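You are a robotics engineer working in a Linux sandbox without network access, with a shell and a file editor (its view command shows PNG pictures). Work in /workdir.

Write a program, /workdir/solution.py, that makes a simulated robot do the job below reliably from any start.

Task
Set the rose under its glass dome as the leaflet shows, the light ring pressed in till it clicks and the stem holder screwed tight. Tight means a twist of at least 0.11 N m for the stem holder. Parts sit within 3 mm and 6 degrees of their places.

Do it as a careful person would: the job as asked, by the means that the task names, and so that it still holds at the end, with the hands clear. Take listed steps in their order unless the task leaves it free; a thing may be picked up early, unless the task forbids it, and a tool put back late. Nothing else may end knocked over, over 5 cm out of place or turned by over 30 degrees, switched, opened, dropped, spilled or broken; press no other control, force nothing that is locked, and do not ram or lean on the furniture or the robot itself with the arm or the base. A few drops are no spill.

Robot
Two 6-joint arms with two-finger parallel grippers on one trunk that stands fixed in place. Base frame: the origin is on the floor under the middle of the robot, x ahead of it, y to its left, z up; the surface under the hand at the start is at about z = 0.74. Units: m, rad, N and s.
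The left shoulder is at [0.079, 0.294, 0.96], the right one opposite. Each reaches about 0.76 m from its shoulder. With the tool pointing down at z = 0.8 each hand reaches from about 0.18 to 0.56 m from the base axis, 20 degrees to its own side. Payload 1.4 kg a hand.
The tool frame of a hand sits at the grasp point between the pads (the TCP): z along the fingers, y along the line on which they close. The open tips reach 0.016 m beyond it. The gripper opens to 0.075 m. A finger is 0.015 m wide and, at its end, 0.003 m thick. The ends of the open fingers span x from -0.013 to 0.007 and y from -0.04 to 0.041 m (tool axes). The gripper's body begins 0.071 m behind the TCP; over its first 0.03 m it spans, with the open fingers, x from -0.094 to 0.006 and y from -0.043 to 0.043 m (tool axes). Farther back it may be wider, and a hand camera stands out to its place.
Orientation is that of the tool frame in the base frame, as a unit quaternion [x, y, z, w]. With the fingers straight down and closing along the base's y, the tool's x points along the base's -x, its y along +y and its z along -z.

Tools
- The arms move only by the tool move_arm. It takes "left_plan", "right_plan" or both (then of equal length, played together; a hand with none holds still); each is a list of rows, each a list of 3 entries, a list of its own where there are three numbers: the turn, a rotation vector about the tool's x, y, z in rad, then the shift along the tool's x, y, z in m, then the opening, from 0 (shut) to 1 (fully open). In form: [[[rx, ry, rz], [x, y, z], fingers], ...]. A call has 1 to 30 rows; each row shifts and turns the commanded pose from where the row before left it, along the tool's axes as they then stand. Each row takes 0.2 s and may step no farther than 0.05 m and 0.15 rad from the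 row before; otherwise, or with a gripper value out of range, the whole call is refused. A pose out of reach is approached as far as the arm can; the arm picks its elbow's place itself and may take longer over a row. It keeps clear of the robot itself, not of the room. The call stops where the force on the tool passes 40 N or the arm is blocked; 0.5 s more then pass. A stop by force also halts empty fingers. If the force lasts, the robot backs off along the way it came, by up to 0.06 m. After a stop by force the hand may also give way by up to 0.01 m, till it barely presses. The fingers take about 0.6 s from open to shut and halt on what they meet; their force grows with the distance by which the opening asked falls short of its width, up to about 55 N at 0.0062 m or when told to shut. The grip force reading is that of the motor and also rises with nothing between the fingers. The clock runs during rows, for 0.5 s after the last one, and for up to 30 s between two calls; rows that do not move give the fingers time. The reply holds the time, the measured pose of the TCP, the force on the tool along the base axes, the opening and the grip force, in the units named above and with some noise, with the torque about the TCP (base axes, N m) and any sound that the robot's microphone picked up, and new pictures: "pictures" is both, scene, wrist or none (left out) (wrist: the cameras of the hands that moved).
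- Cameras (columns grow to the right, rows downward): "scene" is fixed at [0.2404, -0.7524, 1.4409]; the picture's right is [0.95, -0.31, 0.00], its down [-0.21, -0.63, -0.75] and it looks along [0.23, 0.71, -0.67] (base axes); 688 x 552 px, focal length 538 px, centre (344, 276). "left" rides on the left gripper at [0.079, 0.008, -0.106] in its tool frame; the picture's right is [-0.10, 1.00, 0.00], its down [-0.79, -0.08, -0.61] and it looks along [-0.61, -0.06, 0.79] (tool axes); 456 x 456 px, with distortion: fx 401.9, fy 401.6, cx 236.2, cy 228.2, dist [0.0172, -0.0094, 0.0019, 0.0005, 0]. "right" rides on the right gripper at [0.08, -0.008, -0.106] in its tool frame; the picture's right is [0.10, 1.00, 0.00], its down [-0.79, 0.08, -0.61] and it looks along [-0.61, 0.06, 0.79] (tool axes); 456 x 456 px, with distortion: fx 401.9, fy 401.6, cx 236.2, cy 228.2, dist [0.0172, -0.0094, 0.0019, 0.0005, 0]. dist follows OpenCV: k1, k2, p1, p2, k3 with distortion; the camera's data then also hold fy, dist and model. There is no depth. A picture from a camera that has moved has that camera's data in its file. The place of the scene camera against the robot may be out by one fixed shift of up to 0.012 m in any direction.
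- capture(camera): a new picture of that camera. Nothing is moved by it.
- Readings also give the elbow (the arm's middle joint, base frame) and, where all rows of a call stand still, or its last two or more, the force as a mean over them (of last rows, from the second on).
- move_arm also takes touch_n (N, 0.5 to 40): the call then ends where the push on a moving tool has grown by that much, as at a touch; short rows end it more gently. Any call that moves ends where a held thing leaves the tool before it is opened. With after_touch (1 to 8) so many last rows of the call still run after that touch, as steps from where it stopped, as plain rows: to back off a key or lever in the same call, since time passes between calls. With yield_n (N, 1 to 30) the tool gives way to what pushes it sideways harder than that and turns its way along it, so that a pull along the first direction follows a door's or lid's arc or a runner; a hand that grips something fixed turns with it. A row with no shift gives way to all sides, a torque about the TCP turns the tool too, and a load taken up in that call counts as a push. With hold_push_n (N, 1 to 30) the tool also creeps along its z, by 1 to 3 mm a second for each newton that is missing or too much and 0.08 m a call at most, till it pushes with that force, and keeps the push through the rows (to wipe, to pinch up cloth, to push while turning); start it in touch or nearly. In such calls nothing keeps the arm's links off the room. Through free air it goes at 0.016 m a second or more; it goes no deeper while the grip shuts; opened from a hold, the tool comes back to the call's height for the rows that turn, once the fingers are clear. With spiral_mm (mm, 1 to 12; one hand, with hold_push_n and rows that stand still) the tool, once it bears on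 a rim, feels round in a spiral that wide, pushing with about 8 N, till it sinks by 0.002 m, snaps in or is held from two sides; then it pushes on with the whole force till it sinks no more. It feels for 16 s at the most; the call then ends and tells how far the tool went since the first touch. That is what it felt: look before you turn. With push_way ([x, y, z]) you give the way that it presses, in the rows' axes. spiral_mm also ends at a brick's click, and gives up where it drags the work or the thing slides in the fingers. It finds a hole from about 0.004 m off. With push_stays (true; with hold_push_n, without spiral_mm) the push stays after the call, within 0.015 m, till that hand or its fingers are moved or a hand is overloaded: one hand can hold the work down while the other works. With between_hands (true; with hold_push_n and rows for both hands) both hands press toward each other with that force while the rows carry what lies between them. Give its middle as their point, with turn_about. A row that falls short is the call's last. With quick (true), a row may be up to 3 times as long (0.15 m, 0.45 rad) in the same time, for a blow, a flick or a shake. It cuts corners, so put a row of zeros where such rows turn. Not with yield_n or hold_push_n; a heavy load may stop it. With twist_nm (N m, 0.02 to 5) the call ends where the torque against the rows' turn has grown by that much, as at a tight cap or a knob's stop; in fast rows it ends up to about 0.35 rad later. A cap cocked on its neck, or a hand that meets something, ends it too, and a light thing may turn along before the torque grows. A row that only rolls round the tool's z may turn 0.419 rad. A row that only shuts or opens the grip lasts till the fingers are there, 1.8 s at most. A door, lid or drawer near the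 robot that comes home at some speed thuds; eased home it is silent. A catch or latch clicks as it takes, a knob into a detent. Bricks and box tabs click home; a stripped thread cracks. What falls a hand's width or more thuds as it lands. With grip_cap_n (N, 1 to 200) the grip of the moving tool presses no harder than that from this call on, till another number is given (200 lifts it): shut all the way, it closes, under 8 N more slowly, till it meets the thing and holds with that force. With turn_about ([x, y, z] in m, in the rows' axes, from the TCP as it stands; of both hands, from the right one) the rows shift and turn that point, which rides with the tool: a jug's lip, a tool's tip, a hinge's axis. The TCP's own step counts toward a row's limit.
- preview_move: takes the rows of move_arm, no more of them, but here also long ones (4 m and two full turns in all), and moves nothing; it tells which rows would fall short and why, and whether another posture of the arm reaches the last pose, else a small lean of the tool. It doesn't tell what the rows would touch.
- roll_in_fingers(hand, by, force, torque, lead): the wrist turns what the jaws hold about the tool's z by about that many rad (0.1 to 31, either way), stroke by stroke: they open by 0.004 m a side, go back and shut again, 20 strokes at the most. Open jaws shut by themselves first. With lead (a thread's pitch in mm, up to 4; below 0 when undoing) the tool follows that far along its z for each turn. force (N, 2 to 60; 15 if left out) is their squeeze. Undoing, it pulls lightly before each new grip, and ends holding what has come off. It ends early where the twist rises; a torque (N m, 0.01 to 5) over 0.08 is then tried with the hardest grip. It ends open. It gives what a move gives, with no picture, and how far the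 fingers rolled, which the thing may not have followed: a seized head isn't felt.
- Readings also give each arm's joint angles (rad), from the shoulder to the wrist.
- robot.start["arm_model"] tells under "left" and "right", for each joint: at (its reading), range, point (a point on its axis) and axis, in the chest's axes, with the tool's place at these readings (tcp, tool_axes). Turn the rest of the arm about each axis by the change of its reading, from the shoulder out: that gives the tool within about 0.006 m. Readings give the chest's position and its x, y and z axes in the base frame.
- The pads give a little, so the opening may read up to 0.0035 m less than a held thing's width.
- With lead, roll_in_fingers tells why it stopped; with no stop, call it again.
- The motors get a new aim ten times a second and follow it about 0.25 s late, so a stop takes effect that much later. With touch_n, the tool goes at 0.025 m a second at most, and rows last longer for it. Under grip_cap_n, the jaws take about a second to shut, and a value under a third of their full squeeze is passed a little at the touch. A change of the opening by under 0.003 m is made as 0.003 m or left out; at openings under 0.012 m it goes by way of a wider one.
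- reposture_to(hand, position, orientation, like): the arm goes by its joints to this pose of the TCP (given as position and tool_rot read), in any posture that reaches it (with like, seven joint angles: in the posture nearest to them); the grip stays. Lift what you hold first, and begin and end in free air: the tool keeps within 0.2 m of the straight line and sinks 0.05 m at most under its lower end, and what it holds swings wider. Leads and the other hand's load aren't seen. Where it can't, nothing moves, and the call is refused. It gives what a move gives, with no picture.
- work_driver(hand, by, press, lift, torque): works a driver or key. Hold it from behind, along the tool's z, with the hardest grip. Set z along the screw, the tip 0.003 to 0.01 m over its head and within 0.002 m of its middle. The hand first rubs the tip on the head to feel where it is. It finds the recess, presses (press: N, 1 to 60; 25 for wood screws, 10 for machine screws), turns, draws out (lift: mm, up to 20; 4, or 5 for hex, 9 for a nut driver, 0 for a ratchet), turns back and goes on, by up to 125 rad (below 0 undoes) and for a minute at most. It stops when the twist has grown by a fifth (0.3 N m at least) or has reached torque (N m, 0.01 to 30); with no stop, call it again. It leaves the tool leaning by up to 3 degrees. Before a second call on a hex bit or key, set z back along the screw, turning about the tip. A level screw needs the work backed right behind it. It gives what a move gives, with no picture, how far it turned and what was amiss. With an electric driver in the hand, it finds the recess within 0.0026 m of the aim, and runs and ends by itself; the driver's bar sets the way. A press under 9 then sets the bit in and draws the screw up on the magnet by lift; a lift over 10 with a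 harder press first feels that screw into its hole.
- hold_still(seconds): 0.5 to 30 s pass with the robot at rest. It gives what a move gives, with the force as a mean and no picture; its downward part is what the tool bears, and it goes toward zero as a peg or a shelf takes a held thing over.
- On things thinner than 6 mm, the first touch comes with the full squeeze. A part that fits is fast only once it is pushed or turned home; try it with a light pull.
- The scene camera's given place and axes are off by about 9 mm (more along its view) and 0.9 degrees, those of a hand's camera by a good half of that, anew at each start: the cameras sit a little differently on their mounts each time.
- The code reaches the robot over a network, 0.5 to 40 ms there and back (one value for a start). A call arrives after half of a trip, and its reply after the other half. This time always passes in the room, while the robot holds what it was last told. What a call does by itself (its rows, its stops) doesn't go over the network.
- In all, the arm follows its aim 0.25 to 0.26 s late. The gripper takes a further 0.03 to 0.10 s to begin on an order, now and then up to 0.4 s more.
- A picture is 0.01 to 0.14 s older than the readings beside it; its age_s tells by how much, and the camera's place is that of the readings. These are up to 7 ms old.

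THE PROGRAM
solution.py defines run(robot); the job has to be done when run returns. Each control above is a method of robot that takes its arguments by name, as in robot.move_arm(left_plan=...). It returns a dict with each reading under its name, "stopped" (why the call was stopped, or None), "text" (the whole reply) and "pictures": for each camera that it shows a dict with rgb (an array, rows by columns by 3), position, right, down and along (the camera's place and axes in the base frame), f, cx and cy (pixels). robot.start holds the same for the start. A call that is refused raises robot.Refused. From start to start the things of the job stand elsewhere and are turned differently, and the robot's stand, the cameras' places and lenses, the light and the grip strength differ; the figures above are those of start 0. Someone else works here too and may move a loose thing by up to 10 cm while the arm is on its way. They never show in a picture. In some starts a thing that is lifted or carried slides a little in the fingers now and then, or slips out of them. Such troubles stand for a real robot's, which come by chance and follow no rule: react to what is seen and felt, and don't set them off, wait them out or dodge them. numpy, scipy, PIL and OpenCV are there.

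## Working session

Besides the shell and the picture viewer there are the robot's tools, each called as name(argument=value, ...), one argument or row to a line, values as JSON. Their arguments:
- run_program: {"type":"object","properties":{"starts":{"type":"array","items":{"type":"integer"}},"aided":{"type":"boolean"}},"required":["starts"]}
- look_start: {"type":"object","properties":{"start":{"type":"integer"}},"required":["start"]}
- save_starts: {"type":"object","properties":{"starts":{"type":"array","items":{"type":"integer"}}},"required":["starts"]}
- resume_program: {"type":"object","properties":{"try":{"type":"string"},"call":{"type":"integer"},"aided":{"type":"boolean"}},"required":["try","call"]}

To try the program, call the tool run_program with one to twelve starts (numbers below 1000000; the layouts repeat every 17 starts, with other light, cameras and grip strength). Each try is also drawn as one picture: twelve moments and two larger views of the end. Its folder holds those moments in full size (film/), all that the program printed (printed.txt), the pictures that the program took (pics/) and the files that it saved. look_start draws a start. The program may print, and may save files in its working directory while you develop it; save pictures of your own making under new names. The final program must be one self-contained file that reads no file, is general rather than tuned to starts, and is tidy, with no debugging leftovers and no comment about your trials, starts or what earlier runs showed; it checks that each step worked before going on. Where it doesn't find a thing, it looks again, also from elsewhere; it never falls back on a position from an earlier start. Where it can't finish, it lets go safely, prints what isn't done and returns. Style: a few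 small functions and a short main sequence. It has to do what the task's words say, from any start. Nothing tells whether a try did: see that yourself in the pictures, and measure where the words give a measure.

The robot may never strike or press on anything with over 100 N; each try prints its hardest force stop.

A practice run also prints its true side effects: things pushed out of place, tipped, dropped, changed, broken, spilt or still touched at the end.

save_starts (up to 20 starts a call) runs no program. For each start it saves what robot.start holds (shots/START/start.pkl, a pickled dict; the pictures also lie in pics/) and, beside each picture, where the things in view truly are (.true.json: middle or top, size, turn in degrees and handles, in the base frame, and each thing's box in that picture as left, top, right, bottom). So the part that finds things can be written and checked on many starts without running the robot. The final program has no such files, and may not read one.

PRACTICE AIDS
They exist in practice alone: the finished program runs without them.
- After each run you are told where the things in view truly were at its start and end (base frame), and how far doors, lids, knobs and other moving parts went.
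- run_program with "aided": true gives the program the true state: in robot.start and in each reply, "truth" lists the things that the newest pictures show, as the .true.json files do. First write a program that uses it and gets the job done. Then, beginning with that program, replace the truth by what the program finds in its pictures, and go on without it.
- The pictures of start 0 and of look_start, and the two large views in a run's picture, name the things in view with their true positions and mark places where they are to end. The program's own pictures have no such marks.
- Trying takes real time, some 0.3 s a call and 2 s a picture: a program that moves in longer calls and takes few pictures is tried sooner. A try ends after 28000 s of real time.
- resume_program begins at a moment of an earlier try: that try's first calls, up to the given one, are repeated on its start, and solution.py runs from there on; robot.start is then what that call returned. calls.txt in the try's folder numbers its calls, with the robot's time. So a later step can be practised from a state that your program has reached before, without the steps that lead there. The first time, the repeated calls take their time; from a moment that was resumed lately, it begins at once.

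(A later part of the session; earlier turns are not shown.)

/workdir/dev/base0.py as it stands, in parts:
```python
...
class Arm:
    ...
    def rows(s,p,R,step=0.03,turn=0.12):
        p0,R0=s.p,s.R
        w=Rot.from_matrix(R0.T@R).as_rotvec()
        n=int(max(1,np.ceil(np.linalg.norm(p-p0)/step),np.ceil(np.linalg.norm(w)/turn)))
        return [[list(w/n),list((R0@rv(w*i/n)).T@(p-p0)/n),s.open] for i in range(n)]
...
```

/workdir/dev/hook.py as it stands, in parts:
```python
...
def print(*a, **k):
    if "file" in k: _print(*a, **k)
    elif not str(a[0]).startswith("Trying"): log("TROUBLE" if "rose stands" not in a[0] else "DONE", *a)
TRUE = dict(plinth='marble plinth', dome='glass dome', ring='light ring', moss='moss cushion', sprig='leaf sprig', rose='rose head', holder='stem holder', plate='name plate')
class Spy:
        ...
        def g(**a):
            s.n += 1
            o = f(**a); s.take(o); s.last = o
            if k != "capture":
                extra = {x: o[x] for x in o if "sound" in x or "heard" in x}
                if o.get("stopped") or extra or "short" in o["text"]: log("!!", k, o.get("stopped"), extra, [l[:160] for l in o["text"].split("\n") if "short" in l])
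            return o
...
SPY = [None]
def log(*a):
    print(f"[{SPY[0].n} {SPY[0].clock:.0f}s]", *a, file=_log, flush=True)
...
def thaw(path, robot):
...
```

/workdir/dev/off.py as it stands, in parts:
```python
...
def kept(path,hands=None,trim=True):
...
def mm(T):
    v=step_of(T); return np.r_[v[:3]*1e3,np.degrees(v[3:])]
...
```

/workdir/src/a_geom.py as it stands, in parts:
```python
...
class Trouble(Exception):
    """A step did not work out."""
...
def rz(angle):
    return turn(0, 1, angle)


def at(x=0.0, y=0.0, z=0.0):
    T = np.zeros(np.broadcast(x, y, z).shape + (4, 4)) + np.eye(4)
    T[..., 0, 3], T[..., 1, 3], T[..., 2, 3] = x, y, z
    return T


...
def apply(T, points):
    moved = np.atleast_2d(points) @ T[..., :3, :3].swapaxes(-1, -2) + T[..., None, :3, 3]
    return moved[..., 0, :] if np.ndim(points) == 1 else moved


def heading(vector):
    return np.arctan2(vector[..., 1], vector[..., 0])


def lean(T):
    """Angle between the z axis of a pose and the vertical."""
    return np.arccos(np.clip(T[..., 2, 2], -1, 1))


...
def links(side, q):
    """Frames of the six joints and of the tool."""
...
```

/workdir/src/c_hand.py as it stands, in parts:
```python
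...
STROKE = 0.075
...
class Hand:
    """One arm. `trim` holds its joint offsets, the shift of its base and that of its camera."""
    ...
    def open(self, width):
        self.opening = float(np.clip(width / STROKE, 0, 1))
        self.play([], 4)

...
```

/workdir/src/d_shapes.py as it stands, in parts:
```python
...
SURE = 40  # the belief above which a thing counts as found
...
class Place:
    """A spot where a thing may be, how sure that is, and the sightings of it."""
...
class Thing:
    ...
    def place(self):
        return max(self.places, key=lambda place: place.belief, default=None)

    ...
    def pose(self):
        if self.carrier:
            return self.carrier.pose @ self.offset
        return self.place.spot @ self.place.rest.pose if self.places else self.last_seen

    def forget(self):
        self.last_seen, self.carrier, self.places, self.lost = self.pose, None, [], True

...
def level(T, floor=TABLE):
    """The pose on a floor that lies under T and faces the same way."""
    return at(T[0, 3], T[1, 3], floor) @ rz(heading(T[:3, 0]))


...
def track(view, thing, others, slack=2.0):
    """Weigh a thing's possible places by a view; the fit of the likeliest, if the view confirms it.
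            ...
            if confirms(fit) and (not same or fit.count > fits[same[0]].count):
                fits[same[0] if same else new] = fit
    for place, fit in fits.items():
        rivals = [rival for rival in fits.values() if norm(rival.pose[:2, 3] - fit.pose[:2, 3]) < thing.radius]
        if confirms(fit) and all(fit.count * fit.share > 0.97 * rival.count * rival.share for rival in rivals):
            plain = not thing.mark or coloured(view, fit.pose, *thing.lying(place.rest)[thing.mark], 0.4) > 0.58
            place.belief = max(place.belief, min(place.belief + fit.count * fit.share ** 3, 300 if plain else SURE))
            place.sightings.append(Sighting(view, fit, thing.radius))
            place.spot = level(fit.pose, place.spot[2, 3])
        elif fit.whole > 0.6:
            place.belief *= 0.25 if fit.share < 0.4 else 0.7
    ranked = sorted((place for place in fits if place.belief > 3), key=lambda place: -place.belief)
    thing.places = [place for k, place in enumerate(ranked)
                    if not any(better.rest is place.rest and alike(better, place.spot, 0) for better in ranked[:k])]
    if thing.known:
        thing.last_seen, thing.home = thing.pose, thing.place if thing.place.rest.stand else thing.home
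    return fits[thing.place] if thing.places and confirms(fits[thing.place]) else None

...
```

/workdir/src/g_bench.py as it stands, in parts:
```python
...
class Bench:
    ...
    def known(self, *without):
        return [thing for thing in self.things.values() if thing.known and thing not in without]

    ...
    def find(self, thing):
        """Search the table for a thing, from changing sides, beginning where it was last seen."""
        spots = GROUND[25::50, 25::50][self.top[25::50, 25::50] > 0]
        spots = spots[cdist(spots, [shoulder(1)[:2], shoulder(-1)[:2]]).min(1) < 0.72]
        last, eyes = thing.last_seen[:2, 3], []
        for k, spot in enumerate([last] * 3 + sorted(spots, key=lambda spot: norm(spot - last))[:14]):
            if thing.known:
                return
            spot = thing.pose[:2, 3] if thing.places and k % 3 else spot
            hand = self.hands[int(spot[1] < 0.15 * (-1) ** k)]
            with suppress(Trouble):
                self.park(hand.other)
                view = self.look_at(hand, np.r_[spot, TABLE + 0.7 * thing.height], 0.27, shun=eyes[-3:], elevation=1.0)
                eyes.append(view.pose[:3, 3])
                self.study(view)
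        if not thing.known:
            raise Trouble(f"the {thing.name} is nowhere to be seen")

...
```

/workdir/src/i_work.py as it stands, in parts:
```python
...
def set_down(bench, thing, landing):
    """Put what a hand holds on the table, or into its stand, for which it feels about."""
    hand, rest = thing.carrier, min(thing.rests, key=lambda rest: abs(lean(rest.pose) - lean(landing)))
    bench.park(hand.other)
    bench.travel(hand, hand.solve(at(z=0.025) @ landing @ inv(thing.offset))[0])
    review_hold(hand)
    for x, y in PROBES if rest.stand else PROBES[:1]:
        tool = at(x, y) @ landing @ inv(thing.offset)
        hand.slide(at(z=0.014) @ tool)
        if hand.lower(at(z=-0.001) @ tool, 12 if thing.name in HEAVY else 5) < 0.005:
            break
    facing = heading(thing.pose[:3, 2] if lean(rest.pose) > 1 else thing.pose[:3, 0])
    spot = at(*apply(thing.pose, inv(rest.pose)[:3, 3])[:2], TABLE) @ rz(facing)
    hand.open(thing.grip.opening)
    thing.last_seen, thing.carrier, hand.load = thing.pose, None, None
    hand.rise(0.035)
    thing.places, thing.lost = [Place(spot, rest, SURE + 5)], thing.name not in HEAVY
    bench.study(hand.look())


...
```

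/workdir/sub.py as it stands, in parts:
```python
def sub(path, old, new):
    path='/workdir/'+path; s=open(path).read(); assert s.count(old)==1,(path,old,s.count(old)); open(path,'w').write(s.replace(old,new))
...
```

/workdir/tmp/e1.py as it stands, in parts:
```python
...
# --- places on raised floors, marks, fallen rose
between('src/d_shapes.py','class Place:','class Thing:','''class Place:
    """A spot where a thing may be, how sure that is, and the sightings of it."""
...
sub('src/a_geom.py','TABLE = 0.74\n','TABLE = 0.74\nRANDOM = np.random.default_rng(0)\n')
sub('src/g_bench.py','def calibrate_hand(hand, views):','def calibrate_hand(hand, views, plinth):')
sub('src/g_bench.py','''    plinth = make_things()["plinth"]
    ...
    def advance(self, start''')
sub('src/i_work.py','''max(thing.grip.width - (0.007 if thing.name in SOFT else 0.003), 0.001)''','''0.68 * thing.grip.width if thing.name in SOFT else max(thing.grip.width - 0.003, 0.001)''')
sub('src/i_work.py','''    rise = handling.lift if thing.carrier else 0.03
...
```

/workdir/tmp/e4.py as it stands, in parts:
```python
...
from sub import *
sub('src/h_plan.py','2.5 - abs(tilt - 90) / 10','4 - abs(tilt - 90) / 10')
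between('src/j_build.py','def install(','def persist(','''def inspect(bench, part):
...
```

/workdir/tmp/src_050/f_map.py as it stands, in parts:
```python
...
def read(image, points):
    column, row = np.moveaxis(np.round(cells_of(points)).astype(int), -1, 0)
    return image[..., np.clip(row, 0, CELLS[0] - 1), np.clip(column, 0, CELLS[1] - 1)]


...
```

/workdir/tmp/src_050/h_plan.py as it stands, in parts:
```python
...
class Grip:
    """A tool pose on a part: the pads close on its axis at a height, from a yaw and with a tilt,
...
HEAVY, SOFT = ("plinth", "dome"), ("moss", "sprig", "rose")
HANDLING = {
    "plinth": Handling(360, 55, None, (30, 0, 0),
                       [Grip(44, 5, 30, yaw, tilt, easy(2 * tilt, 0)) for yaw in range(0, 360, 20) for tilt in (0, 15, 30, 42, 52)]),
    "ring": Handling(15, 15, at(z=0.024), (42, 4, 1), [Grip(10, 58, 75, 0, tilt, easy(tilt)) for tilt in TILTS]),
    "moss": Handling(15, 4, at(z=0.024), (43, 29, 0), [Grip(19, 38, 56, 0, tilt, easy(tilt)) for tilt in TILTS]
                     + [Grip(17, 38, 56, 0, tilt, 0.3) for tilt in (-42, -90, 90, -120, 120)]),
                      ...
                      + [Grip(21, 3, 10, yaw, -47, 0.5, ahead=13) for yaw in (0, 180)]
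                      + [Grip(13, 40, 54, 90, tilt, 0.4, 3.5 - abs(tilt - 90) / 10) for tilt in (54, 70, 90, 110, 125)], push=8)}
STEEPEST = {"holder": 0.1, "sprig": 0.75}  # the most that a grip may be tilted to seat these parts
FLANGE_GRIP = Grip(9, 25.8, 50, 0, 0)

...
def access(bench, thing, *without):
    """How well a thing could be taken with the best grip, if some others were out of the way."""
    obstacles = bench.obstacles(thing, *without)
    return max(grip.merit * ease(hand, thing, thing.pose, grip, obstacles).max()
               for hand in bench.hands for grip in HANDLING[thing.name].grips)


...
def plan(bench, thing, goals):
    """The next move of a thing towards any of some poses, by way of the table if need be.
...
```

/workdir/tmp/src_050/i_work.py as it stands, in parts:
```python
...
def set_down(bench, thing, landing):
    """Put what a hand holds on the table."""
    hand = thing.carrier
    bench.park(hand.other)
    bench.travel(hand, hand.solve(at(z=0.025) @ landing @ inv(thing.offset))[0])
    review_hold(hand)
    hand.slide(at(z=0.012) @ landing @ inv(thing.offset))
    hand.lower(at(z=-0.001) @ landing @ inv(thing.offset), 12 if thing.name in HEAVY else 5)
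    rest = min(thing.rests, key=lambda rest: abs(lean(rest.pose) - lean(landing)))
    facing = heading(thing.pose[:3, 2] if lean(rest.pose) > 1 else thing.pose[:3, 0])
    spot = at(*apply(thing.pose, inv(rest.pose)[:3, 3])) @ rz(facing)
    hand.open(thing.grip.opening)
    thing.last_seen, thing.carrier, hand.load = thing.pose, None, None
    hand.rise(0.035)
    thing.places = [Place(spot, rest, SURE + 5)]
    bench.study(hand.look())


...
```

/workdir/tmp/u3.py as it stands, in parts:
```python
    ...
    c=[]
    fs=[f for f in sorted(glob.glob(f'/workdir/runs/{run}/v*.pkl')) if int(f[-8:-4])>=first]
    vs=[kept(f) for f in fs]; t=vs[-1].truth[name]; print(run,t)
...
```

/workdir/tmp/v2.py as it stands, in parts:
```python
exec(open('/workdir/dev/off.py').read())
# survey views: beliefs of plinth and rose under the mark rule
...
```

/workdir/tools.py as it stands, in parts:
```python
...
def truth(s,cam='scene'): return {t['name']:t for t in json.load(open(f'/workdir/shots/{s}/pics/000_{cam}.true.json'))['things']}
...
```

```bash
cd /workdir && python - <<'EOF'
from sub import *
sub('src/i_work.py','thing.places, thing.lost = [Place(spot, rest, SURE + 5)], thing.name not in HEAVY','thing.places = [Place(spot, rest, SURE + 5)]')
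sub('src/g_bench.py','''            if thing.known:
                return
''','''            if k > 4 and thing.places and thing.place.belief > 3 * SURE:
                thing.places = [thing.place]
            if thing.known:
                return
''')
EOF
cat > tmp/u7.py <<'EOF'
exec(open('/workdir/dev/off.py').read())
for arg in sys.argv[1:]:
    run,tag,first,last,name=arg.split(':'); first,last=int(first),int(last)
    b=thaw(f'/workdir/runs/{run}/{tag}.bench',None); th=b.things[name]; th.forget(); print(run,name)
    for f in sorted(glob.glob(f'/workdir/runs/{run}/v*.pkl')):
        n=int(f[-8:-4])
        if n<first or n>last: continue
        v=kept(f); t=v.truth.get(TRUE[name],{}); t0=time.time(); track(v,th,b.known(th))
        print('  ',n,t.get('centre'),t.get('yaw'),t.get('tilt'),th.known,[([r is p.rest for r in th.rests].index(True),*mm(p.spot)[[0,1,2,5]].round().astype(int).tolist(),round(p.belief)) for p in th.places],'%.1fs'%(time.time()-t0))
    if th.known:
        goals=level(b.plinth.pose)[None]@HANDLING[name].seat
        try:
            for k in range(4):
                t0=time.time(); acc=access(b,th); h,g,src,land,fin=plan(b,th,goals); print('   plan acc %.2f'%acc,h.name,HANDLING[name].grips.index(g),'tilt at source %.0f landing %.0f'%(180-np.degrees(lean(src@g.pose)),180-np.degrees(lean(land@g.pose))),mm(land)[:3],'lean %.0f'%np.degrees(lean(land)),fin,'%.0fs'%(time.time()-t0))
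                if fin: break
                rest=min(th.rests,key=lambda r:abs(lean(r.pose)-lean(land)))
                th.places=[Place(at(*apply(land,inv(rest.pose)[:3,3]))@rz(heading(land[:3,2] if lean(rest.pose)>1 else land[:3,0])),rest,100)]
        except Trouble as e: print('   ',e)
EOF
python tmp/u7.py 050_start36:sprig:807:945:rose 050_start36:sprig:990:1060:rose > tmp/o1 2>&1 & python tmp/u7.py 050_start47:dome:1250:1300:plate 049_start7:dome:1340:1420:plate 049_start23:ring:268:320:moss > tmp/o2 2>&1; wait; cat tmp/o1 tmp/o2 | cut -c1-230
```

```text
050_start36 rose
   811 [0.344, 0.063, 0.755] -34.0 73 False [] 0.0s
   814 [0.344, 0.063, 0.755] -34.0 73 True [(1, 332, 48, 740, -121, 54)] 0.1s
   819 [0.344, 0.063, 0.755] -34.0 73 True [(1, 331, 43, 740, -119, 152)] 0.1s
   826 [0.344, 0.063, 0.755] -34.0 73 True [(1, 331, 47, 740, -121, 190)] 0.1s
   855 [0.344, 0.064, 0.755] -35.0 73 True [(1, 331, 47, 740, -121, 190)] 0.0s
   857 [0.344, 0.064, 0.755] -35.0 73 True [(1, 332, 49, 740, -121, 239)] 0.1s
   861 [0.344, 0.064, 0.755] -35.0 73 True [(1, 331, 47, 740, -120, 300)] 0.1s
   866 [0.344, 0.064, 0.755] -35.0 73 True [(1, 332, 49, 740, -122, 300)] 0.1s
   893 [0.345, 0.062, 0.755] -35.0 73 True [(1, 332, 49, 740, -122, 300)] 0.0s
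   895 [0.345, 0.062, 0.755] -35.0 73 True [(1, 333, 47, 740, -122, 300)] 0.1s
   899 [0.345, 0.062, 0.755] -35.0 73 True [(1, 331, 45, 740, -121, 300), (0, 331, 45, 740, -106, 85)] 0.1s
   904 [0.345, 0.062, 0.755] -35.0 73 True [(1, 331, 46, 740, -123, 300), (0, 331, 45, 740, -106, 60)] 0.1s
   930 [0.344, 0.063, 0.755] -36.0 73 True [(1, 331, 46, 740, -123, 300), (0, 331, 45, 740, -106, 60)] 0.0s
   932 [0.344, 0.063, 0.755] -36.0 73 True [(1, 331, 49, 740, -123, 300), (0, 331, 45, 740, -106, 42)] 0.1s
   936 [0.344, 0.063, 0.755] -36.0 73 True [(1, 329, 46, 740, -122, 300), (0, 331, 45, 740, -106, 29)] 0.1s
   942 [0.344, 0.063, 0.755] -36.0 73 True [(1, 329, 46, 740, -122, 210), (0, 331, 54, 740, -98, 40)] 0.1s
   plan acc 0.92 left 9 tilt at source 11 landing 62 [448.56 -87.23 800.  ] lean 0 True 0s
050_start36 rose
   1007 [0.336, 0.117, 0.755] -51.0 73 False [(1, 322, 111, 740, -53, 38)] 0.1s
   1010 [0.336, 0.117, 0.755] -51.0 73 False [(1, 322, 111, 740, -53, 38)] 0.0s
   1019 [0.336, 0.117, 0.755] -51.0 73 False [(1, 320, 106, 740, -138, 32), (1, 322, 111, 740, -53, 9)] 0.1s
   1026 [0.336, 0.117, 0.755] -51.0 73 False [(1, 320, 106, 740, -138, 32), (1, 322, 111, 740, -53, 9)] 0.0s
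   1031 [0.336, 0.117, 0.755] -51.0 73 True [(1, 317, 105, 740, -137, 88), (1, 322, 111, 740, -53, 7)] 0.1s
   1038 [0.336, 0.117, 0.755] -51.0 73 True [(1, 323, 116, 740, -145, 88), (1, 322, 111, 740, -53, 5)] 0.1s
   1043 [0.336, 0.117, 0.755] -51.0 73 True [(1, 323, 116, 740, -145, 88), (1, 322, 111, 740, -53, 5)] 0.0s
   1047 [0.336, 0.117, 0.755] -51.0 73 True [(1, 318, 105, 740, -137, 155), (1, 322, 111, 740, -53, 3)] 0.1s
   1052 [0.336, 0.117, 0.755] -51.0 73 True [(1, 320, 106, 740, -138, 198)] 0.1s
   plan acc 0.91 left 9 tilt at source 11 landing 62 [448.56 -87.23 800.  ] lean 0 True 0s
050_start47 plate
   1256 [0.306, -0.284, 0.761] -93.0 90 False [(1, 315, -279, 740, 178, 8)] 0.0s
   1264 [0.306, -0.284, 0.761] -93.0 90 True [(1, 310, -285, 760, 177, 69), (1, 315, -279, 740, 178, 6)] 0.1s
   1268 [0.306, -0.284, 0.761] -93.0 90 True [(1, 307, -287, 760, 177, 92)] 0.1s
   1272 [0.306, -0.284, 0.761] -93.0 90 True [(1, 307, -281, 760, 178, 139)] 0.1s
   1275 [0.306, -0.284, 0.761] -93.0 90 True [(1, 307, -281, 760, 178, 97), (0, 301, -285, 740, 79, 39)] 0.1s
   1279 [0.306, -0.284, 0.761] -93.0 90 True [(1, 311, -282, 760, 178, 163), (0, 301, -285, 740, 79, 28)] 0.1s
   1286 [0.306, -0.284, 0.761] -93.0 90 True [(1, 309, -285, 760, 178, 271), (1, 310, -285, 740, 178, 110), (0, 301, -285, 740, 79, 19)] 0.1s
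    no way to move the plate
049_start7 plate
   1348 [0.326, -0.051, 0.741] 20.0 90 False [] 0.0s
   1354 [0.326, -0.051, 0.741] 20.0 90 False [] 0.0s
   1358 [0.326, -0.051, 0.741] 20.0 90 False [] 0.0s
   1362 [0.326, -0.051, 0.741] 20.0 90 False [] 0.0s
   1365 [0.326, -0.051, 0.741] 20.0 90 False [] 0.0s
   1368 [0.326, -0.051, 0.741] 20.0 90 False [] 0.0s
   1373 [0.326, -0.051, 0.741] 20.0 90 False [] 0.0s
   1377 [0.326, -0.051, 0.741] 20.0 90 False [] 0.0s
   1380 [0.326, -0.051, 0.741] 20.0 90 False [] 0.0s
   1385 [0.326, -0.051, 0.741] 20.0 90 False [] 0.0s
   1391 [0.326, -0.051, 0.741] 20.0 90 True [(1, 326, -48, 740, -71, 80)] 0.1s
   1397 [0.326, -0.051, 0.741] 20.0 90 True [(1, 326, -48, 740, -71, 80)] 0.0s
   1401 [0.326, -0.051, 0.741] 20.0 90 True [(1, 326, -48, 740, -71, 80)] 0.0s
   1406 [0.326, -0.051, 0.741] 20.0 90 True [(1, 326, -48, 740, -71, 80)] 0.0s
   1411 [0.326, -0.051, 0.741] 20.0 90 True [(1, 326, -48, 740, -71, 80)] 0.0s
   1415 [0.326, -0.051, 0.741] 20.0 90 True [(1, 326, -48, 740, -71, 80)] 0.0s
   plan acc 0.06 right 4 tilt at source 36 landing 54 [372.39  -7.52 769.  ] lean 0 True 0s
049_start23 moss
   275 [0.478, 0.35, 0.759] -76.0 90 False [] 0.0s
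   280 [0.478, 0.35, 0.759] -76.0 90 True [(1, 477, 350, 740, 14, 72)] 0.0s
   282 [0.478, 0.35, 0.759] -76.0 90 True [(1, 476, 349, 740, 14, 142)] 0.1s
   285 [0.478, 0.35, 0.759] -76.0 90 True [(1, 475, 350, 740, 14, 214)] 0.1s
   291 [0.478, 0.35, 0.759] -76.0 90 True [(1, 478, 351, 740, 16, 300), (1, 475, 350, 740, -165, 93)] 0.1s
   294 [0.478, 0.35, 0.759] -76.0 90 True [(1, 478, 351, 740, 15, 300), (1, 475, 350, 740, -166, 153)] 0.1s
   298 [0.478, 0.35, 0.759] -76.0 90 True [(1, 477, 348, 740, 14, 300), (1, 475, 350, 740, -166, 107)] 0.1s
   300 [0.478, 0.35, 0.759] -76.0 90 True [(1, 477, 348, 740, 14, 300), (1, 475, 350, 740, -166, 107)] 0.0s
   304 [0.478, 0.35, 0.759] -76.0 90 True [(1, 477, 348, 740, 14, 300), (1, 475, 350, 740, -166, 107)] 0.0s
   308 [0.478, 0.35, 0.759] -76.0 90 True [(1, 477, 348, 740, 14, 300), (1, 475, 350, 740, -166, 107)] 0.0s
   313 [0.478, 0.35, 0.759] -76.0 90 True [(1, 477, 348, 740, 14, 300), (1, 475, 350, 740, -166, 107)] 0.0s
   319 [0.478, 0.35, 0.759] -76.0 90 True [(1, 477, 348, 740, 14, 300), (1, 475, 350, 740, -166, 107)] 0.0s
   plan acc 0.29 left 12 tilt at source 30 landing 30 [ 426.   -118.61  758.9 ] lean 90 False 1s
   plan acc 0.38 right 7 tilt at source 38 landing 52 [345.8  135.59 764.  ] lean 0 True 0s
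```

```bash
cd /workdir && python - <<'EOF'
from sub import *
sub('src/d_shapes.py','''            place.spot = level(fit.pose, place.spot[2, 3])
''','''            if plain or place.belief <= SURE:
                place.spot = level(fit.pose, place.spot[2, 3])
''')
sub('src/h_plan.py','''for tilt in (54, 70, 90, 110, 125)], push=8)}''','''for tilt in (54, 70, 90, 110, 125)]
                      + [Grip(13, width, width + 14, 90, tilt, 0.3, 2.5, roll)
                         for width, roll, tilt in ((40, 180, 70), (40, 180, 90), (40, 180, 110), (27, 90, 90), (27, -90, 90))], push=8)}''')
EOF
cat > dev/drop.py <<'EOF'


# forced drops, to practise the recoveries
_s = int(os.getcwd().split("start")[-1]); _rng = np.random.default_rng(_s)
DROPS = {n: int(_rng.integers(0, 4)) for n in _rng.permutation(["ring", "moss", "holder", "sprig", "rose"])[:2]}
if _s % 17 not in (2, 11, 13): DROPS["plate"] = int(_rng.integers(0, 4))
_play = Hand.play
def play(self, rows, rest=2, **o):
    th = self.load
    if th and th.name in DROPS and len(rows) >= 2:
        DROPS[th.name] -= 1
        if DROPS[th.name] < 0 or norm(links(self.side, self.aim)[6][:2, 3] - SPY[0].bench.plinth.pose[:2, 3]) < 0.06:
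            del DROPS[th.name]
            _play(self, rows[:int(_rng.integers(1, len(rows) + 1))], 0)
            log("FORCED", th.name, mm(inv(SPY[0].bench.plinth.pose) @ th.pose)[:3])
            op, self.opening = self.opening, min(1, (self.width + .012) / STROKE)
            with suppress(Trouble): _play(self, [], 4)
            self.opening = op
            with suppress(Trouble): _play(self, [], 6)
            self.aim = self.q.copy()
            raise Trouble("forced drop " + th.name)
    return _play(self, rows, rest, **o)
Hand.play = play
EOF
cat dev/full.py dev/drop.py > dev/fulldrop.py && ./build.sh dev/fulldrop.py && python tmp/u7.py 050_start47:dome:1250:1300:plate | tail -4 | cut -c1-200; python tmp/q6.py runs/050_start36/survey.bench runs/050_start47/survey.bench runs/049_start11/survey.bench runs/050_start34/survey.bench; rm -rf tmp/src_051; cp -r src tmp/src_051
```

```text
   1279 [0.306, -0.284, 0.761] -93.0 90 True [(1, 311, -282, 760, 178, 163), (0, 301, -285, 740, 79, 28)] 0.1s
   1286 [0.306, -0.284, 0.761] -93.0 90 True [(1, 309, -285, 760, 178, 271), (1, 310, -285, 740, 178, 110), (0, 301, -285, 740, 79, 19)] 0.1s
   plan acc 0.30 right 10 tilt at source 0 landing 0 [330.75  71.69 741.5 ] lean 90 False 0s
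   plan acc 0.22 left 4 tilt at source 36 landing 54 [435.79 -14.95 769.  ] lean 0 True 0s
start36 pli:r75(8,9)0.45,-0.09 rin:r2(9,6) mos:l3(9,6) hol:l14(9,9)l7(6,4)r0(9,9) spr:r10(9,8) ros:r2(8,8)l11(8,9) dom:r3(9,9) pla:r2(6,5) 24s
start47 pli:r50(8,9)0.41,-0.06 rin:l2(9,6) mos:l2(9,7) hol:l7(4,4)r0(9,9) spr:l10(9,9) ros:r10(8,9) dom:r3(9,9) pla:r2(5,6) 11s
start11 pli:l80(9,8)0.47,0.05 rin:l2(9,6) mos:l2(9,6) hol:l7(5,4)l0(9,8) spr:l4(9,8) ros:l2(9,8)l9(8,9) dom:r3(9,9) pla:r2(5,5) 15s
start34 pli:l20(8,9)0.43,0.14 rin:l2(9,6) mos:l1(9,7) hol:r7(4,4)l0(9,9) spr:l55(1,2)l65(9,8) ros:r12(5,6) dom:r4(9,9) pla:r1(6,6) 14s
```

run_program(
  starts=[53,59,62,64,56,61,63,66,67,55,60,58],
  aided=true,
)

```text
start 53: the program ran to its end; ended at 1877 s after 1404 calls; force stops 2, the hardest at 51 N; side effects: dome rose broken; picture: runs/051_start53/film.png
truly, at the start (base frame, m): marble plinth middle [0.475, -0.01, 0.767], turned -169.0 degrees; moss cushion middle [0.576, 0.12, 0.752], turned 46.0 degrees; leaf sprig middle [0.321, -0.043, 0.747], turned 179.0 degrees; rose head middle [0.257, -0.131, 0.761], turned -137.0 degrees; glass dome middle [0.493, -0.265, 0.822], turned -68.0 degrees; light ring middle [0.348, 0.132, 0.746], turned 41.0 degrees; stem holder middle [0.588, 0.192, 0.751], turned -32.0 degrees; rose block middle [0.35, -0.195, 0.755], turned -90.0 degrees; plate block middle [0.282, -0.292, 0.75], turned -80.0 degrees; leaflet middle [0.678, -0.19, 0.873], turned -93.0 degrees; onion head middle [0.455, -0.5, 0.77], turned -90.0 degrees; copper boiler middle [0.34, -0.545, 0.786], turned -90.0 degrees
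truly, at the end (base frame, m): marble plinth middle [0.534, -0.084, 0.767], turned 142.0 degrees; moss cushion middle [0.534, -0.085, 0.776], turned 20.0 degrees; leaf sprig middle [0.535, -0.085, 0.806], turned 137.0 degrees; rose head middle [0.537, -0.083, 0.844], turned 18.0 degrees; glass dome middle [0.535, -0.085, 0.843], turned -18.0 degrees; name plate middle [0.396, -0.043, 0.741], turned 103.0 degrees; light ring middle [0.534, -0.084, 0.771], turned 35.0 degrees; stem holder middle [0.534, -0.084, 0.805], turned -163.0 degrees; plate block middle [0.284, -0.29, 0.75], turned -77.0 degrees; copper boiler middle [0.334, -0.572, 0.786], turned -91.0 degrees; rose block middle [0.35, -0.195, 0.755], turned -90.0 degrees; onion head middle [0.455, -0.5, 0.77], turned -90.0 degrees; stove sleeve middle [0.32, -0.665, 0.762], turned -90.0 degrees; petal column middle [0.45, -0.6, 0.768], turned -90.0 degrees

start 59: the program ran to its end; ended at 2425 s after 1621 calls; force stops 0; side effects: none; picture: runs/051_start59/film.png
truly, at the start (base frame, m): marble plinth middle [0.52, 0.233, 0.767], turned 121.0 degrees; moss cushion middle [0.468, 0.358, 0.752], turned 93.0 degrees; leaf sprig middle [0.305, 0.234, 0.747], turned 69.0 degrees; rose head middle [0.328, 0.092, 0.761], turned 58.0 degrees; glass dome middle [0.673, 0.091, 0.822], turned -150.0 degrees; name plate middle [0.579, 0.009, 0.765], turned -48.0 degrees; light ring middle [0.378, 0.165, 0.746], turned -95.0 degrees; stem holder middle [0.404, 0.443, 0.751], turned -88.0 degrees; rose block middle [0.456, 0.039, 0.755], turned -45.0 degrees; ribbon reel middle [0.548, 0.626, 0.754], turned -45.0 degrees; plate block middle [0.579, 0.009, 0.75], turned -48.0 degrees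; leaflet middle [0.749, 0.328, 0.873], turned -43.0 degrees
truly, at the end (base frame, m): marble plinth middle [0.51, 0.18, 0.767], turned -30.0 degrees; moss cushion middle [0.51, 0.179, 0.776], turned -173.0 degrees; leaf sprig middle [0.51, 0.18, 0.806], turned -29.0 degrees; rose head middle [0.509, 0.181, 0.844], turned 64.0 degrees; glass dome middle [0.51, 0.179, 0.843], turned -165.0 degrees; name plate middle [0.453, 0.095, 0.753], turned -31.0 degrees; light ring middle [0.51, 0.18, 0.771], turned -81.0 degrees; stem holder middle [0.51, 0.18, 0.805], turned -13.0 degrees

start 62: the program ran to its end; ended at 2704 s after 2070 calls; force stops 0; side effects: none; picture: runs/051_start62/film.png
truly, at the start (base frame, m): marble plinth middle [0.518, 0.183, 0.767], turned 69.0 degrees; moss cushion middle [0.315, 0.273, 0.752], turned 23.0 degrees; leaf sprig middle [0.666, 0.275, 0.747], turned -157.0 degrees; rose head middle [0.259, 0.194, 0.761], turned -110.0 degrees; glass dome middle [0.481, -0.126, 0.822], turned -133.0 degrees; name plate middle [0.296, -0.086, 0.765], turned -67.0 degrees; light ring middle [0.382, 0.134, 0.746], turned -86.0 degrees; stem holder middle [0.393, 0.32, 0.751], turned 104.0 degrees; plate block middle [0.296, -0.086, 0.75], turned -67.0 degrees; rose block middle [0.35, 0.005, 0.755], turned -90.0 degrees; copper boiler middle [0.34, -0.345, 0.786], turned -90.0 degrees; onion head middle [0.455, -0.3, 0.77], turned -90.0 degrees
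truly, at the end (base frame, m): marble plinth middle [0.466, 0.06, 0.767], turned -65.0 degrees; moss cushion middle [0.466, 0.059, 0.776], turned 5.0 degrees; leaf sprig middle [0.466, 0.06, 0.806], turned 115.0 degrees; rose head middle [0.467, 0.061, 0.844], turned 115.0 degrees; glass dome middle [0.467, 0.06, 0.843], turned -124.0 degrees; name plate middle [0.415, 0.037, 0.782], turned -65.0 degrees; light ring middle [0.466, 0.06, 0.771], turned -163.0 degrees; stem holder middle [0.466, 0.06, 0.805], turned -127.0 degrees; copper boiler middle [0.34, -0.345, 0.786], turned -90.0 degrees; stove sleeve middle [0.32, -0.465, 0.762], turned -90.0 degrees; petal column middle [0.45, -0.4, 0.768], turned -90.0 degrees; onion head middle [0.455, -0.3, 0.77], turned -90.0 degrees; plate block middle [0.297, -0.086, 0.75], turned -67.0 degrees; slate base middle [0.445, -0.595, 0.754], turned -90.0 degrees

start 64: the program ran to its end; ended at 1720 s after 1261 calls; force stops 0; side effects: none; picture: runs/051_start64/film.png
truly, at the start (base frame, m): marble plinth middle [0.448, -0.035, 0.767], turned 101.0 degrees; moss cushion middle [0.499, 0.115, 0.752], turned -108.0 degrees; leaf sprig middle [0.423, 0.153, 0.747], turned -68.0 degrees; rose head middle [0.301, -0.143, 0.761], turned -179.0 degrees; glass dome middle [0.469, -0.286, 0.822], turned -156.0 degrees; name plate middle [0.297, -0.285, 0.765], turned -101.0 degrees; light ring middle [0.327, 0.194, 0.746], turned -44.0 degrees; stem holder middle [0.311, 0.014, 0.751], turned 54.0 degrees; rose block middle [0.35, -0.195, 0.755], turned -90.0 degrees; plate block middle [0.297, -0.285, 0.75], turned -101.0 degrees
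truly, at the end (base frame, m): marble plinth middle [0.404, -0.061, 0.767], turned 148.0 degrees; moss cushion middle [0.404, -0.061, 0.776], turned -133.0 degrees; leaf sprig middle [0.404, -0.06, 0.806], turned -33.0 degrees; rose head middle [0.403, -0.061, 0.844], turned 125.0 degrees; glass dome middle [0.404, -0.061, 0.843], turned -128.0 degrees; name plate middle [0.434, -0.014, 0.782], turned 148.0 degrees; light ring middle [0.404, -0.061, 0.771], turned -85.0 degrees; stem holder middle [0.404, -0.061, 0.805], turned -101.0 degrees; plate block middle [0.299, -0.285, 0.75], turned -101.0 degrees; copper boiler middle [0.343, -0.547, 0.786], turned -91.0 degrees; rose block middle [0.35, -0.195, 0.755], turned -90.0 degrees; onion head middle [0.455, -0.5, 0.77], turned -90.0 degrees; stove sleeve middle [0.32, -0.665, 0.762], turned -90.0 degrees; petal column middle [0.45, -0.6, 0.768], turned -90.0 degrees

start 56: the program ran to its end; ended at 681 s after 385 calls; force stops 0; side effects: none; picture: runs/051_start56/film.png
truly, at the start (base frame, m): marble plinth middle [0.471, -0.032, 0.767], turned -175.0 degrees; moss cushion middle [0.499, 0.167, 0.752], turned 12.0 degrees; leaf sprig middle [0.362, 0.098, 0.747], turned -111.0 degrees; rose head middle [0.258, -0.305, 0.761], turned 22.0 degrees; glass dome middle [0.475, -0.189, 0.822], turned -128.0 degrees; name plate middle [0.407, -0.352, 0.765], turned -79.0 degrees; light ring middle [0.607, 0.144, 0.746], turned -107.0 degrees; stem holder middle [0.356, -0.067, 0.751], turned 20.0 degrees; rose block middle [0.3, -0.195, 0.755], turned -90.0 degrees; plate block middle [0.407, -0.352, 0.75], turned -79.0 degrees; leaflet middle [0.692, -0.135, 0.873], turned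 -94.0 degrees
truly, at the end (base frame, m): marble plinth middle [0.271, 0.001, 0.767], turned -11.0 degrees; rose head middle [0.258, -0.305, 0.761], turned 22.0 degrees; glass dome middle [0.475, -0.189, 0.822], turned -128.0 degrees; name plate middle [0.407, -0.352, 0.765], turned -79.0 degrees; light ring middle [0.271, 0.001, 0.771], turned 164.0 degrees; stem holder middle [0.356, -0.067, 0.751], turned 20.0 degrees; copper boiler middle [0.29, -0.545, 0.786], turned -90.0 degrees; rose block middle [0.3, -0.195, 0.755], turned -90.0 degrees; plate block middle [0.407, -0.352, 0.75], turned -79.0 degrees; onion head middle [0.405, -0.5, 0.77], turned -90.0 degrees; stove sleeve middle [0.27, -0.665, 0.762], turned -90.0 degrees; petal column middle [0.4, -0.6, 0.768], turned -90.0 degrees

start 61: the program ran to its end; ended at 1416 s after 1014 calls; force stops 1, the hardest at 40 N; side effects: none; picture: runs/051_start61/film.png
truly, at the start (base frame, m): marble plinth middle [0.68, 0.09, 0.767], turned 91.0 degrees; moss cushion middle [0.56, 0.171, 0.752], turned 116.0 degrees; leaf sprig middle [0.455, 0.224, 0.747], turned 136.0 degrees; rose head middle [0.458, -0.023, 0.761], turned -17.0 degrees; glass dome middle [0.402, 0.112, 0.822], turned -43.0 degrees; name plate middle [0.582, -0.04, 0.765], turned -62.0 degrees; light ring middle [0.353, 0.209, 0.746], turned 153.0 degrees; stem holder middle [0.39, 0.424, 0.751], turned -72.0 degrees; rose block middle [0.527, 0.039, 0.755], turned -45.0 degrees; plate block middle [0.582, -0.04, 0.75], turned -62.0 degrees
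truly, at the end (base frame, m): marble plinth middle [0.332, 0.332, 0.767], turned -13.0 degrees; moss cushion middle [0.332, 0.332, 0.776], turned 132.0 degrees; leaf sprig middle [0.378, 0.193, 0.748], turned -72.0 degrees; rose head middle [0.458, -0.023, 0.761], turned -17.0 degrees; glass dome middle [0.401, 0.11, 0.822], turned -43.0 degrees; name plate middle [0.582, -0.04, 0.765], turned -62.0 degrees; light ring middle [0.332, 0.332, 0.771], turned 112.0 degrees; stem holder middle [0.332, 0.332, 0.805], turned -116.0 degrees

start 63: the program ran to its end; ended at 813 s after 486 calls; force stops 0; side effects: none; picture: runs/051_start63/film.png
truly, at the start (base frame, m): marble plinth middle [0.535, -0.045, 0.767], turned -171.0 degrees; moss cushion middle [0.483, 0.209, 0.752], turned -161.0 degrees; leaf sprig middle [0.557, 0.113, 0.747], turned -1.0 degrees; rose head middle [0.384, -0.098, 0.761], turned 10.0 degrees; glass dome middle [0.572, -0.252, 0.822], turned -166.0 degrees; name plate middle [0.443, -0.333, 0.765], turned -94.0 degrees; light ring middle [0.407, 0.1, 0.746], turned -11.0 degrees; stem holder middle [0.553, 0.166, 0.751], turned -134.0 degrees; rose block middle [0.45, -0.195, 0.755], turned -90.0 degrees; plate block middle [0.443, -0.333, 0.75], turned -94.0 degrees; copper boiler middle [0.44, -0.545, 0.786], turned -90.0 degrees; onion head middle [0.555, -0.5, 0.77], turned -90.0 degrees
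truly, at the end (base frame, m): marble plinth middle [0.467, -0.052, 0.767], turned -126.0 degrees; moss cushion middle [0.468, -0.051, 0.776], turned -176.0 degrees; leaf sprig middle [0.557, 0.113, 0.747], turned -1.0 degrees; rose head middle [0.384, -0.098, 0.761], turned 10.0 degrees; glass dome middle [0.572, -0.252, 0.822], turned -166.0 degrees; name plate middle [0.443, -0.333, 0.765], turned -94.0 degrees; light ring middle [0.467, -0.052, 0.771], turned -36.0 degrees; plate block middle [0.443, -0.333, 0.75], turned -94.0 degrees; copper boiler middle [0.44, -0.545, 0.786], turned -90.0 degrees; rose block middle [0.45, -0.195, 0.755], turned -90.0 degrees; stove sleeve middle [0.42, -0.665, 0.762], turned -90.0 degrees

start 66: the program ran to its end; ended at 2091 s after 1826 calls; force stops 2, the hardest at 42 N; side effects: none; picture: runs/051_start66/film.png
truly, at the start (base frame, m): marble plinth middle [0.571, -0.101, 0.767], turned 5.0 degrees; moss cushion middle [0.486, 0.168, 0.752], turned 8.0 degrees; leaf sprig middle [0.542, 0.035, 0.747], turned 116.0 degrees; rose head middle [0.307, -0.253, 0.761], turned -76.0 degrees; glass dome middle [0.527, -0.308, 0.822], turned -144.0 degrees; name plate middle [0.407, -0.331, 0.765], turned -83.0 degrees; light ring middle [0.405, -0.083, 0.746], turned 85.0 degrees; stem holder middle [0.418, 0.03, 0.751], turned -36.0 degrees; rose block middle [0.4, -0.195, 0.755], turned -90.0 degrees; plate block middle [0.407, -0.331, 0.75], turned -83.0 degrees; copper boiler middle [0.39, -0.545, 0.786], turned -90.0 degrees; onion head middle [0.505, -0.5, 0.77], turned -90.0 degrees
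truly, at the end (base frame, m): marble plinth middle [0.375, 0.139, 0.767], turned 6.0 degrees; moss cushion middle [0.486, 0.168, 0.752], turned 8.0 degrees; leaf sprig middle [0.542, 0.035, 0.747], turned 116.0 degrees; rose head middle [0.307, -0.253, 0.761], turned -76.0 degrees; glass dome middle [0.527, -0.308, 0.822], turned -144.0 degrees; name plate middle [0.407, -0.331, 0.765], turned -83.0 degrees; light ring middle [0.407, -0.043, 0.746], turned -81.0 degrees; stem holder middle [0.418, 0.03, 0.751], turned -36.0 degrees; copper boiler middle [0.39, -0.545, 0.786], turned -90.0 degrees; plate block middle [0.407, -0.331, 0.75], turned -83.0 degrees; rose block middle [0.4, -0.195, 0.755], turned -90.0 degrees; stove sleeve middle [0.37, -0.665, 0.762], turned -90.0 degrees; onion head middle [0.505, -0.5, 0.77], turned -90.0 degrees

start 67: the program ran to its end; ended at 1795 s after 1309 calls; force stops 0; side effects: none; picture: runs/051_start67/film.png
truly, at the start (base frame, m): marble plinth middle [0.551, -0.142, 0.767], turned 143.0 degrees; moss cushion middle [0.329, -0.046, 0.752], turned 36.0 degrees; leaf sprig middle [0.398, 0.148, 0.747], turned -112.0 degrees; rose head middle [0.32, -0.145, 0.761], turned -80.0 degrees; glass dome middle [0.599, -0.363, 0.822], turned -175.0 degrees; name plate middle [0.482, -0.328, 0.765], turned -112.0 degrees; light ring middle [0.454, 0.039, 0.746], turned 107.0 degrees; stem holder middle [0.529, 0.099, 0.751], turned -102.0 degrees; rose block middle [0.4, -0.245, 0.755], turned -90.0 degrees; plate block middle [0.482, -0.328, 0.75], turned -112.0 degrees; copper boiler middle [0.39, -0.595, 0.786], turned -90.0 degrees
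truly, at the end (base frame, m): marble plinth middle [0.454, -0.09, 0.767], turned -127.0 degrees; moss cushion middle [0.454, -0.091, 0.776], turned 30.0 degrees; leaf sprig middle [0.454, -0.09, 0.806], turned -132.0 degrees; rose head middle [0.454, -0.093, 0.844], turned 84.0 degrees; glass dome middle [0.454, -0.09, 0.843], turned -155.0 degrees; name plate middle [0.409, -0.056, 0.782], turned -128.0 degrees; light ring middle [0.454, -0.09, 0.771], turned 97.0 degrees; stem holder middle [0.454, -0.09, 0.805], turned -44.0 degrees; rose block middle [0.401, -0.247, 0.755], turned -88.0 degrees; copper boiler middle [0.39, -0.595, 0.786], turned -90.0 degrees; plate block middle [0.484, -0.329, 0.75], turned -112.0 degrees; onion head middle [0.505, -0.55, 0.77], turned -90.0 degrees

start 55: the program ran to its end; ended at 1958 s after 1471 calls; force stops 0; side effects: none; picture: runs/051_start55/film.png
truly, at the start (base frame, m): marble plinth middle [0.497, 0.023, 0.767], turned -89.0 degrees; moss cushion middle [0.267, 0.04, 0.752], turned -88.0 degrees; leaf sprig middle [0.369, 0.083, 0.747], turned -55.0 degrees; rose head middle [0.341, 0.198, 0.761], turned 80.0 degrees; glass dome middle [0.53, -0.14, 0.822], turned 85.0 degrees; name plate middle [0.351, -0.202, 0.765], turned -67.0 degrees; light ring middle [0.635, 0.196, 0.746], turned -49.0 degrees; stem holder middle [0.456, 0.182, 0.751], turned -148.0 degrees; rose block middle [0.35, -0.095, 0.755], turned -90.0 degrees; plate block middle [0.351, -0.202, 0.75], turned -67.0 degrees; copper boiler middle [0.34, -0.445, 0.786], turned -90.0 degrees; leaflet middle [0.733, -0.117, 0.873], turned -89.0 degrees
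truly, at the end (base frame, m): marble plinth middle [0.451, -0.015, 0.767], turned -78.0 degrees; moss cushion middle [0.451, -0.016, 0.776], turned -140.0 degrees; leaf sprig middle [0.451, -0.015, 0.806], turned -78.0 degrees; rose head middle [0.454, -0.015, 0.844], turned 42.0 degrees; glass dome middle [0.452, -0.016, 0.843], turned 99.0 degrees; name plate middle [0.397, -0.027, 0.782], turned 103.0 degrees; light ring middle [0.451, -0.015, 0.771], turned -82.0 degrees; stem holder middle [0.451, -0.015, 0.805], turned -58.0 degrees; copper boiler middle [0.34, -0.445, 0.786], turned -90.0 degrees; stove sleeve middle [0.32, -0.565, 0.762], turned -90.0 degrees; plate block middle [0.352, -0.201, 0.75], turned -67.0 degrees; onion head middle [0.455, -0.4, 0.77], turned -90.0 degrees; petal column middle [0.45, -0.5, 0.768], turned -90.0 degrees; rose block middle [0.388, -0.116, 0.755], turned -96.0 degrees

start 60: the program ran to its end; ended at 1940 s after 1345 calls; force stops 0; side effects: none; picture: runs/051_start60/film.png
truly, at the start (base frame, m): marble plinth middle [0.481, 0.042, 0.767], turned 60.0 degrees; moss cushion middle [0.657, -0.014, 0.752], turned -132.0 degrees; leaf sprig middle [0.344, 0.189, 0.747], turned -49.0 degrees; rose head middle [0.522, -0.173, 0.761], turned 177.0 degrees; glass dome middle [0.535, -0.306, 0.822], turned -18.0 degrees; name plate middle [0.413, -0.3, 0.765], turned -108.0 degrees; light ring middle [0.606, -0.126, 0.746], turned 77.0 degrees; stem holder middle [0.339, -0.038, 0.751], turned -102.0 degrees; copper boiler middle [0.39, -0.545, 0.786], turned -90.0 degrees; stove sleeve middle [0.37, -0.665, 0.762], turned -90.0 degrees; plate block middle [0.413, -0.3, 0.75], turned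 -108.0 degrees; onion head middle [0.505, -0.5, 0.77], turned -90.0 degrees; petal column middle [0.5, -0.6, 0.768], turned -90.0 degrees; rose block middle [0.4, -0.195, 0.755], turned -90.0 degrees
truly, at the end (base frame, m): marble plinth middle [0.429, 0.074, 0.767], turned -56.0 degrees; rose head middle [0.431, 0.072, 0.844], turned 163.0 degrees; glass dome middle [0.43, 0.074, 0.843], turned 30.0 degrees; light ring middle [0.429, 0.074, 0.771], turned 96.0 degrees; copper boiler middle [0.39, -0.545, 0.786], turned -90.0 degrees; plate block middle [0.413, -0.3, 0.75], turned -108.0 degrees; rose block middle [0.4, -0.195, 0.755], turned -90.0 degrees; stove sleeve middle [0.37, -0.665, 0.762], turned -90.0 degrees; onion head middle [0.505, -0.5, 0.77], turned -90.0 degrees

start 58: the program ran to its end; ended at 1770 s after 1275 calls; force stops 0; side effects: none; picture: runs/051_start58/film.png
truly, at the start (base frame, m): marble plinth middle [0.573, -0.128, 0.767], turned 43.0 degrees; moss cushion middle [0.416, -0.051, 0.752], turned 149.0 degrees; leaf sprig middle [0.439, 0.132, 0.747], turned 131.0 degrees; rose head middle [0.318, -0.107, 0.761], turned 28.0 degrees; glass dome middle [0.58, -0.307, 0.822], turned -129.0 degrees; name plate middle [0.388, -0.363, 0.765], turned -123.0 degrees; light ring middle [0.531, 0.037, 0.746], turned 63.0 degrees; stem holder middle [0.404, -0.142, 0.751], turned 24.0 degrees; rose block middle [0.4, -0.245, 0.755], turned -90.0 degrees; plate block middle [0.388, -0.363, 0.75], turned -123.0 degrees
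truly, at the end (base frame, m): marble plinth middle [0.365, 0.044, 0.767], turned 6.0 degrees; moss cushion middle [0.365, 0.043, 0.776], turned 153.0 degrees; leaf sprig middle [0.365, 0.044, 0.806], turned -173.0 degrees; rose head middle [0.366, 0.043, 0.844], turned 126.0 degrees; glass dome middle [0.365, 0.044, 0.843], turned -77.0 degrees; name plate middle [0.371, -0.012, 0.782], turned 6.0 degrees; light ring middle [0.365, 0.044, 0.771], turned 48.0 degrees; stem holder middle [0.365, 0.044, 0.805], turned -76.0 degrees; plate block middle [0.392, -0.364, 0.75], turned -123.0 degrees; rose block middle [0.4, -0.245, 0.755], turned -90.0 degrees; copper boiler middle [0.39, -0.595, 0.786], turned -90.0 degrees; onion head middle [0.505, -0.55, 0.77], turned -90.0 degrees
```

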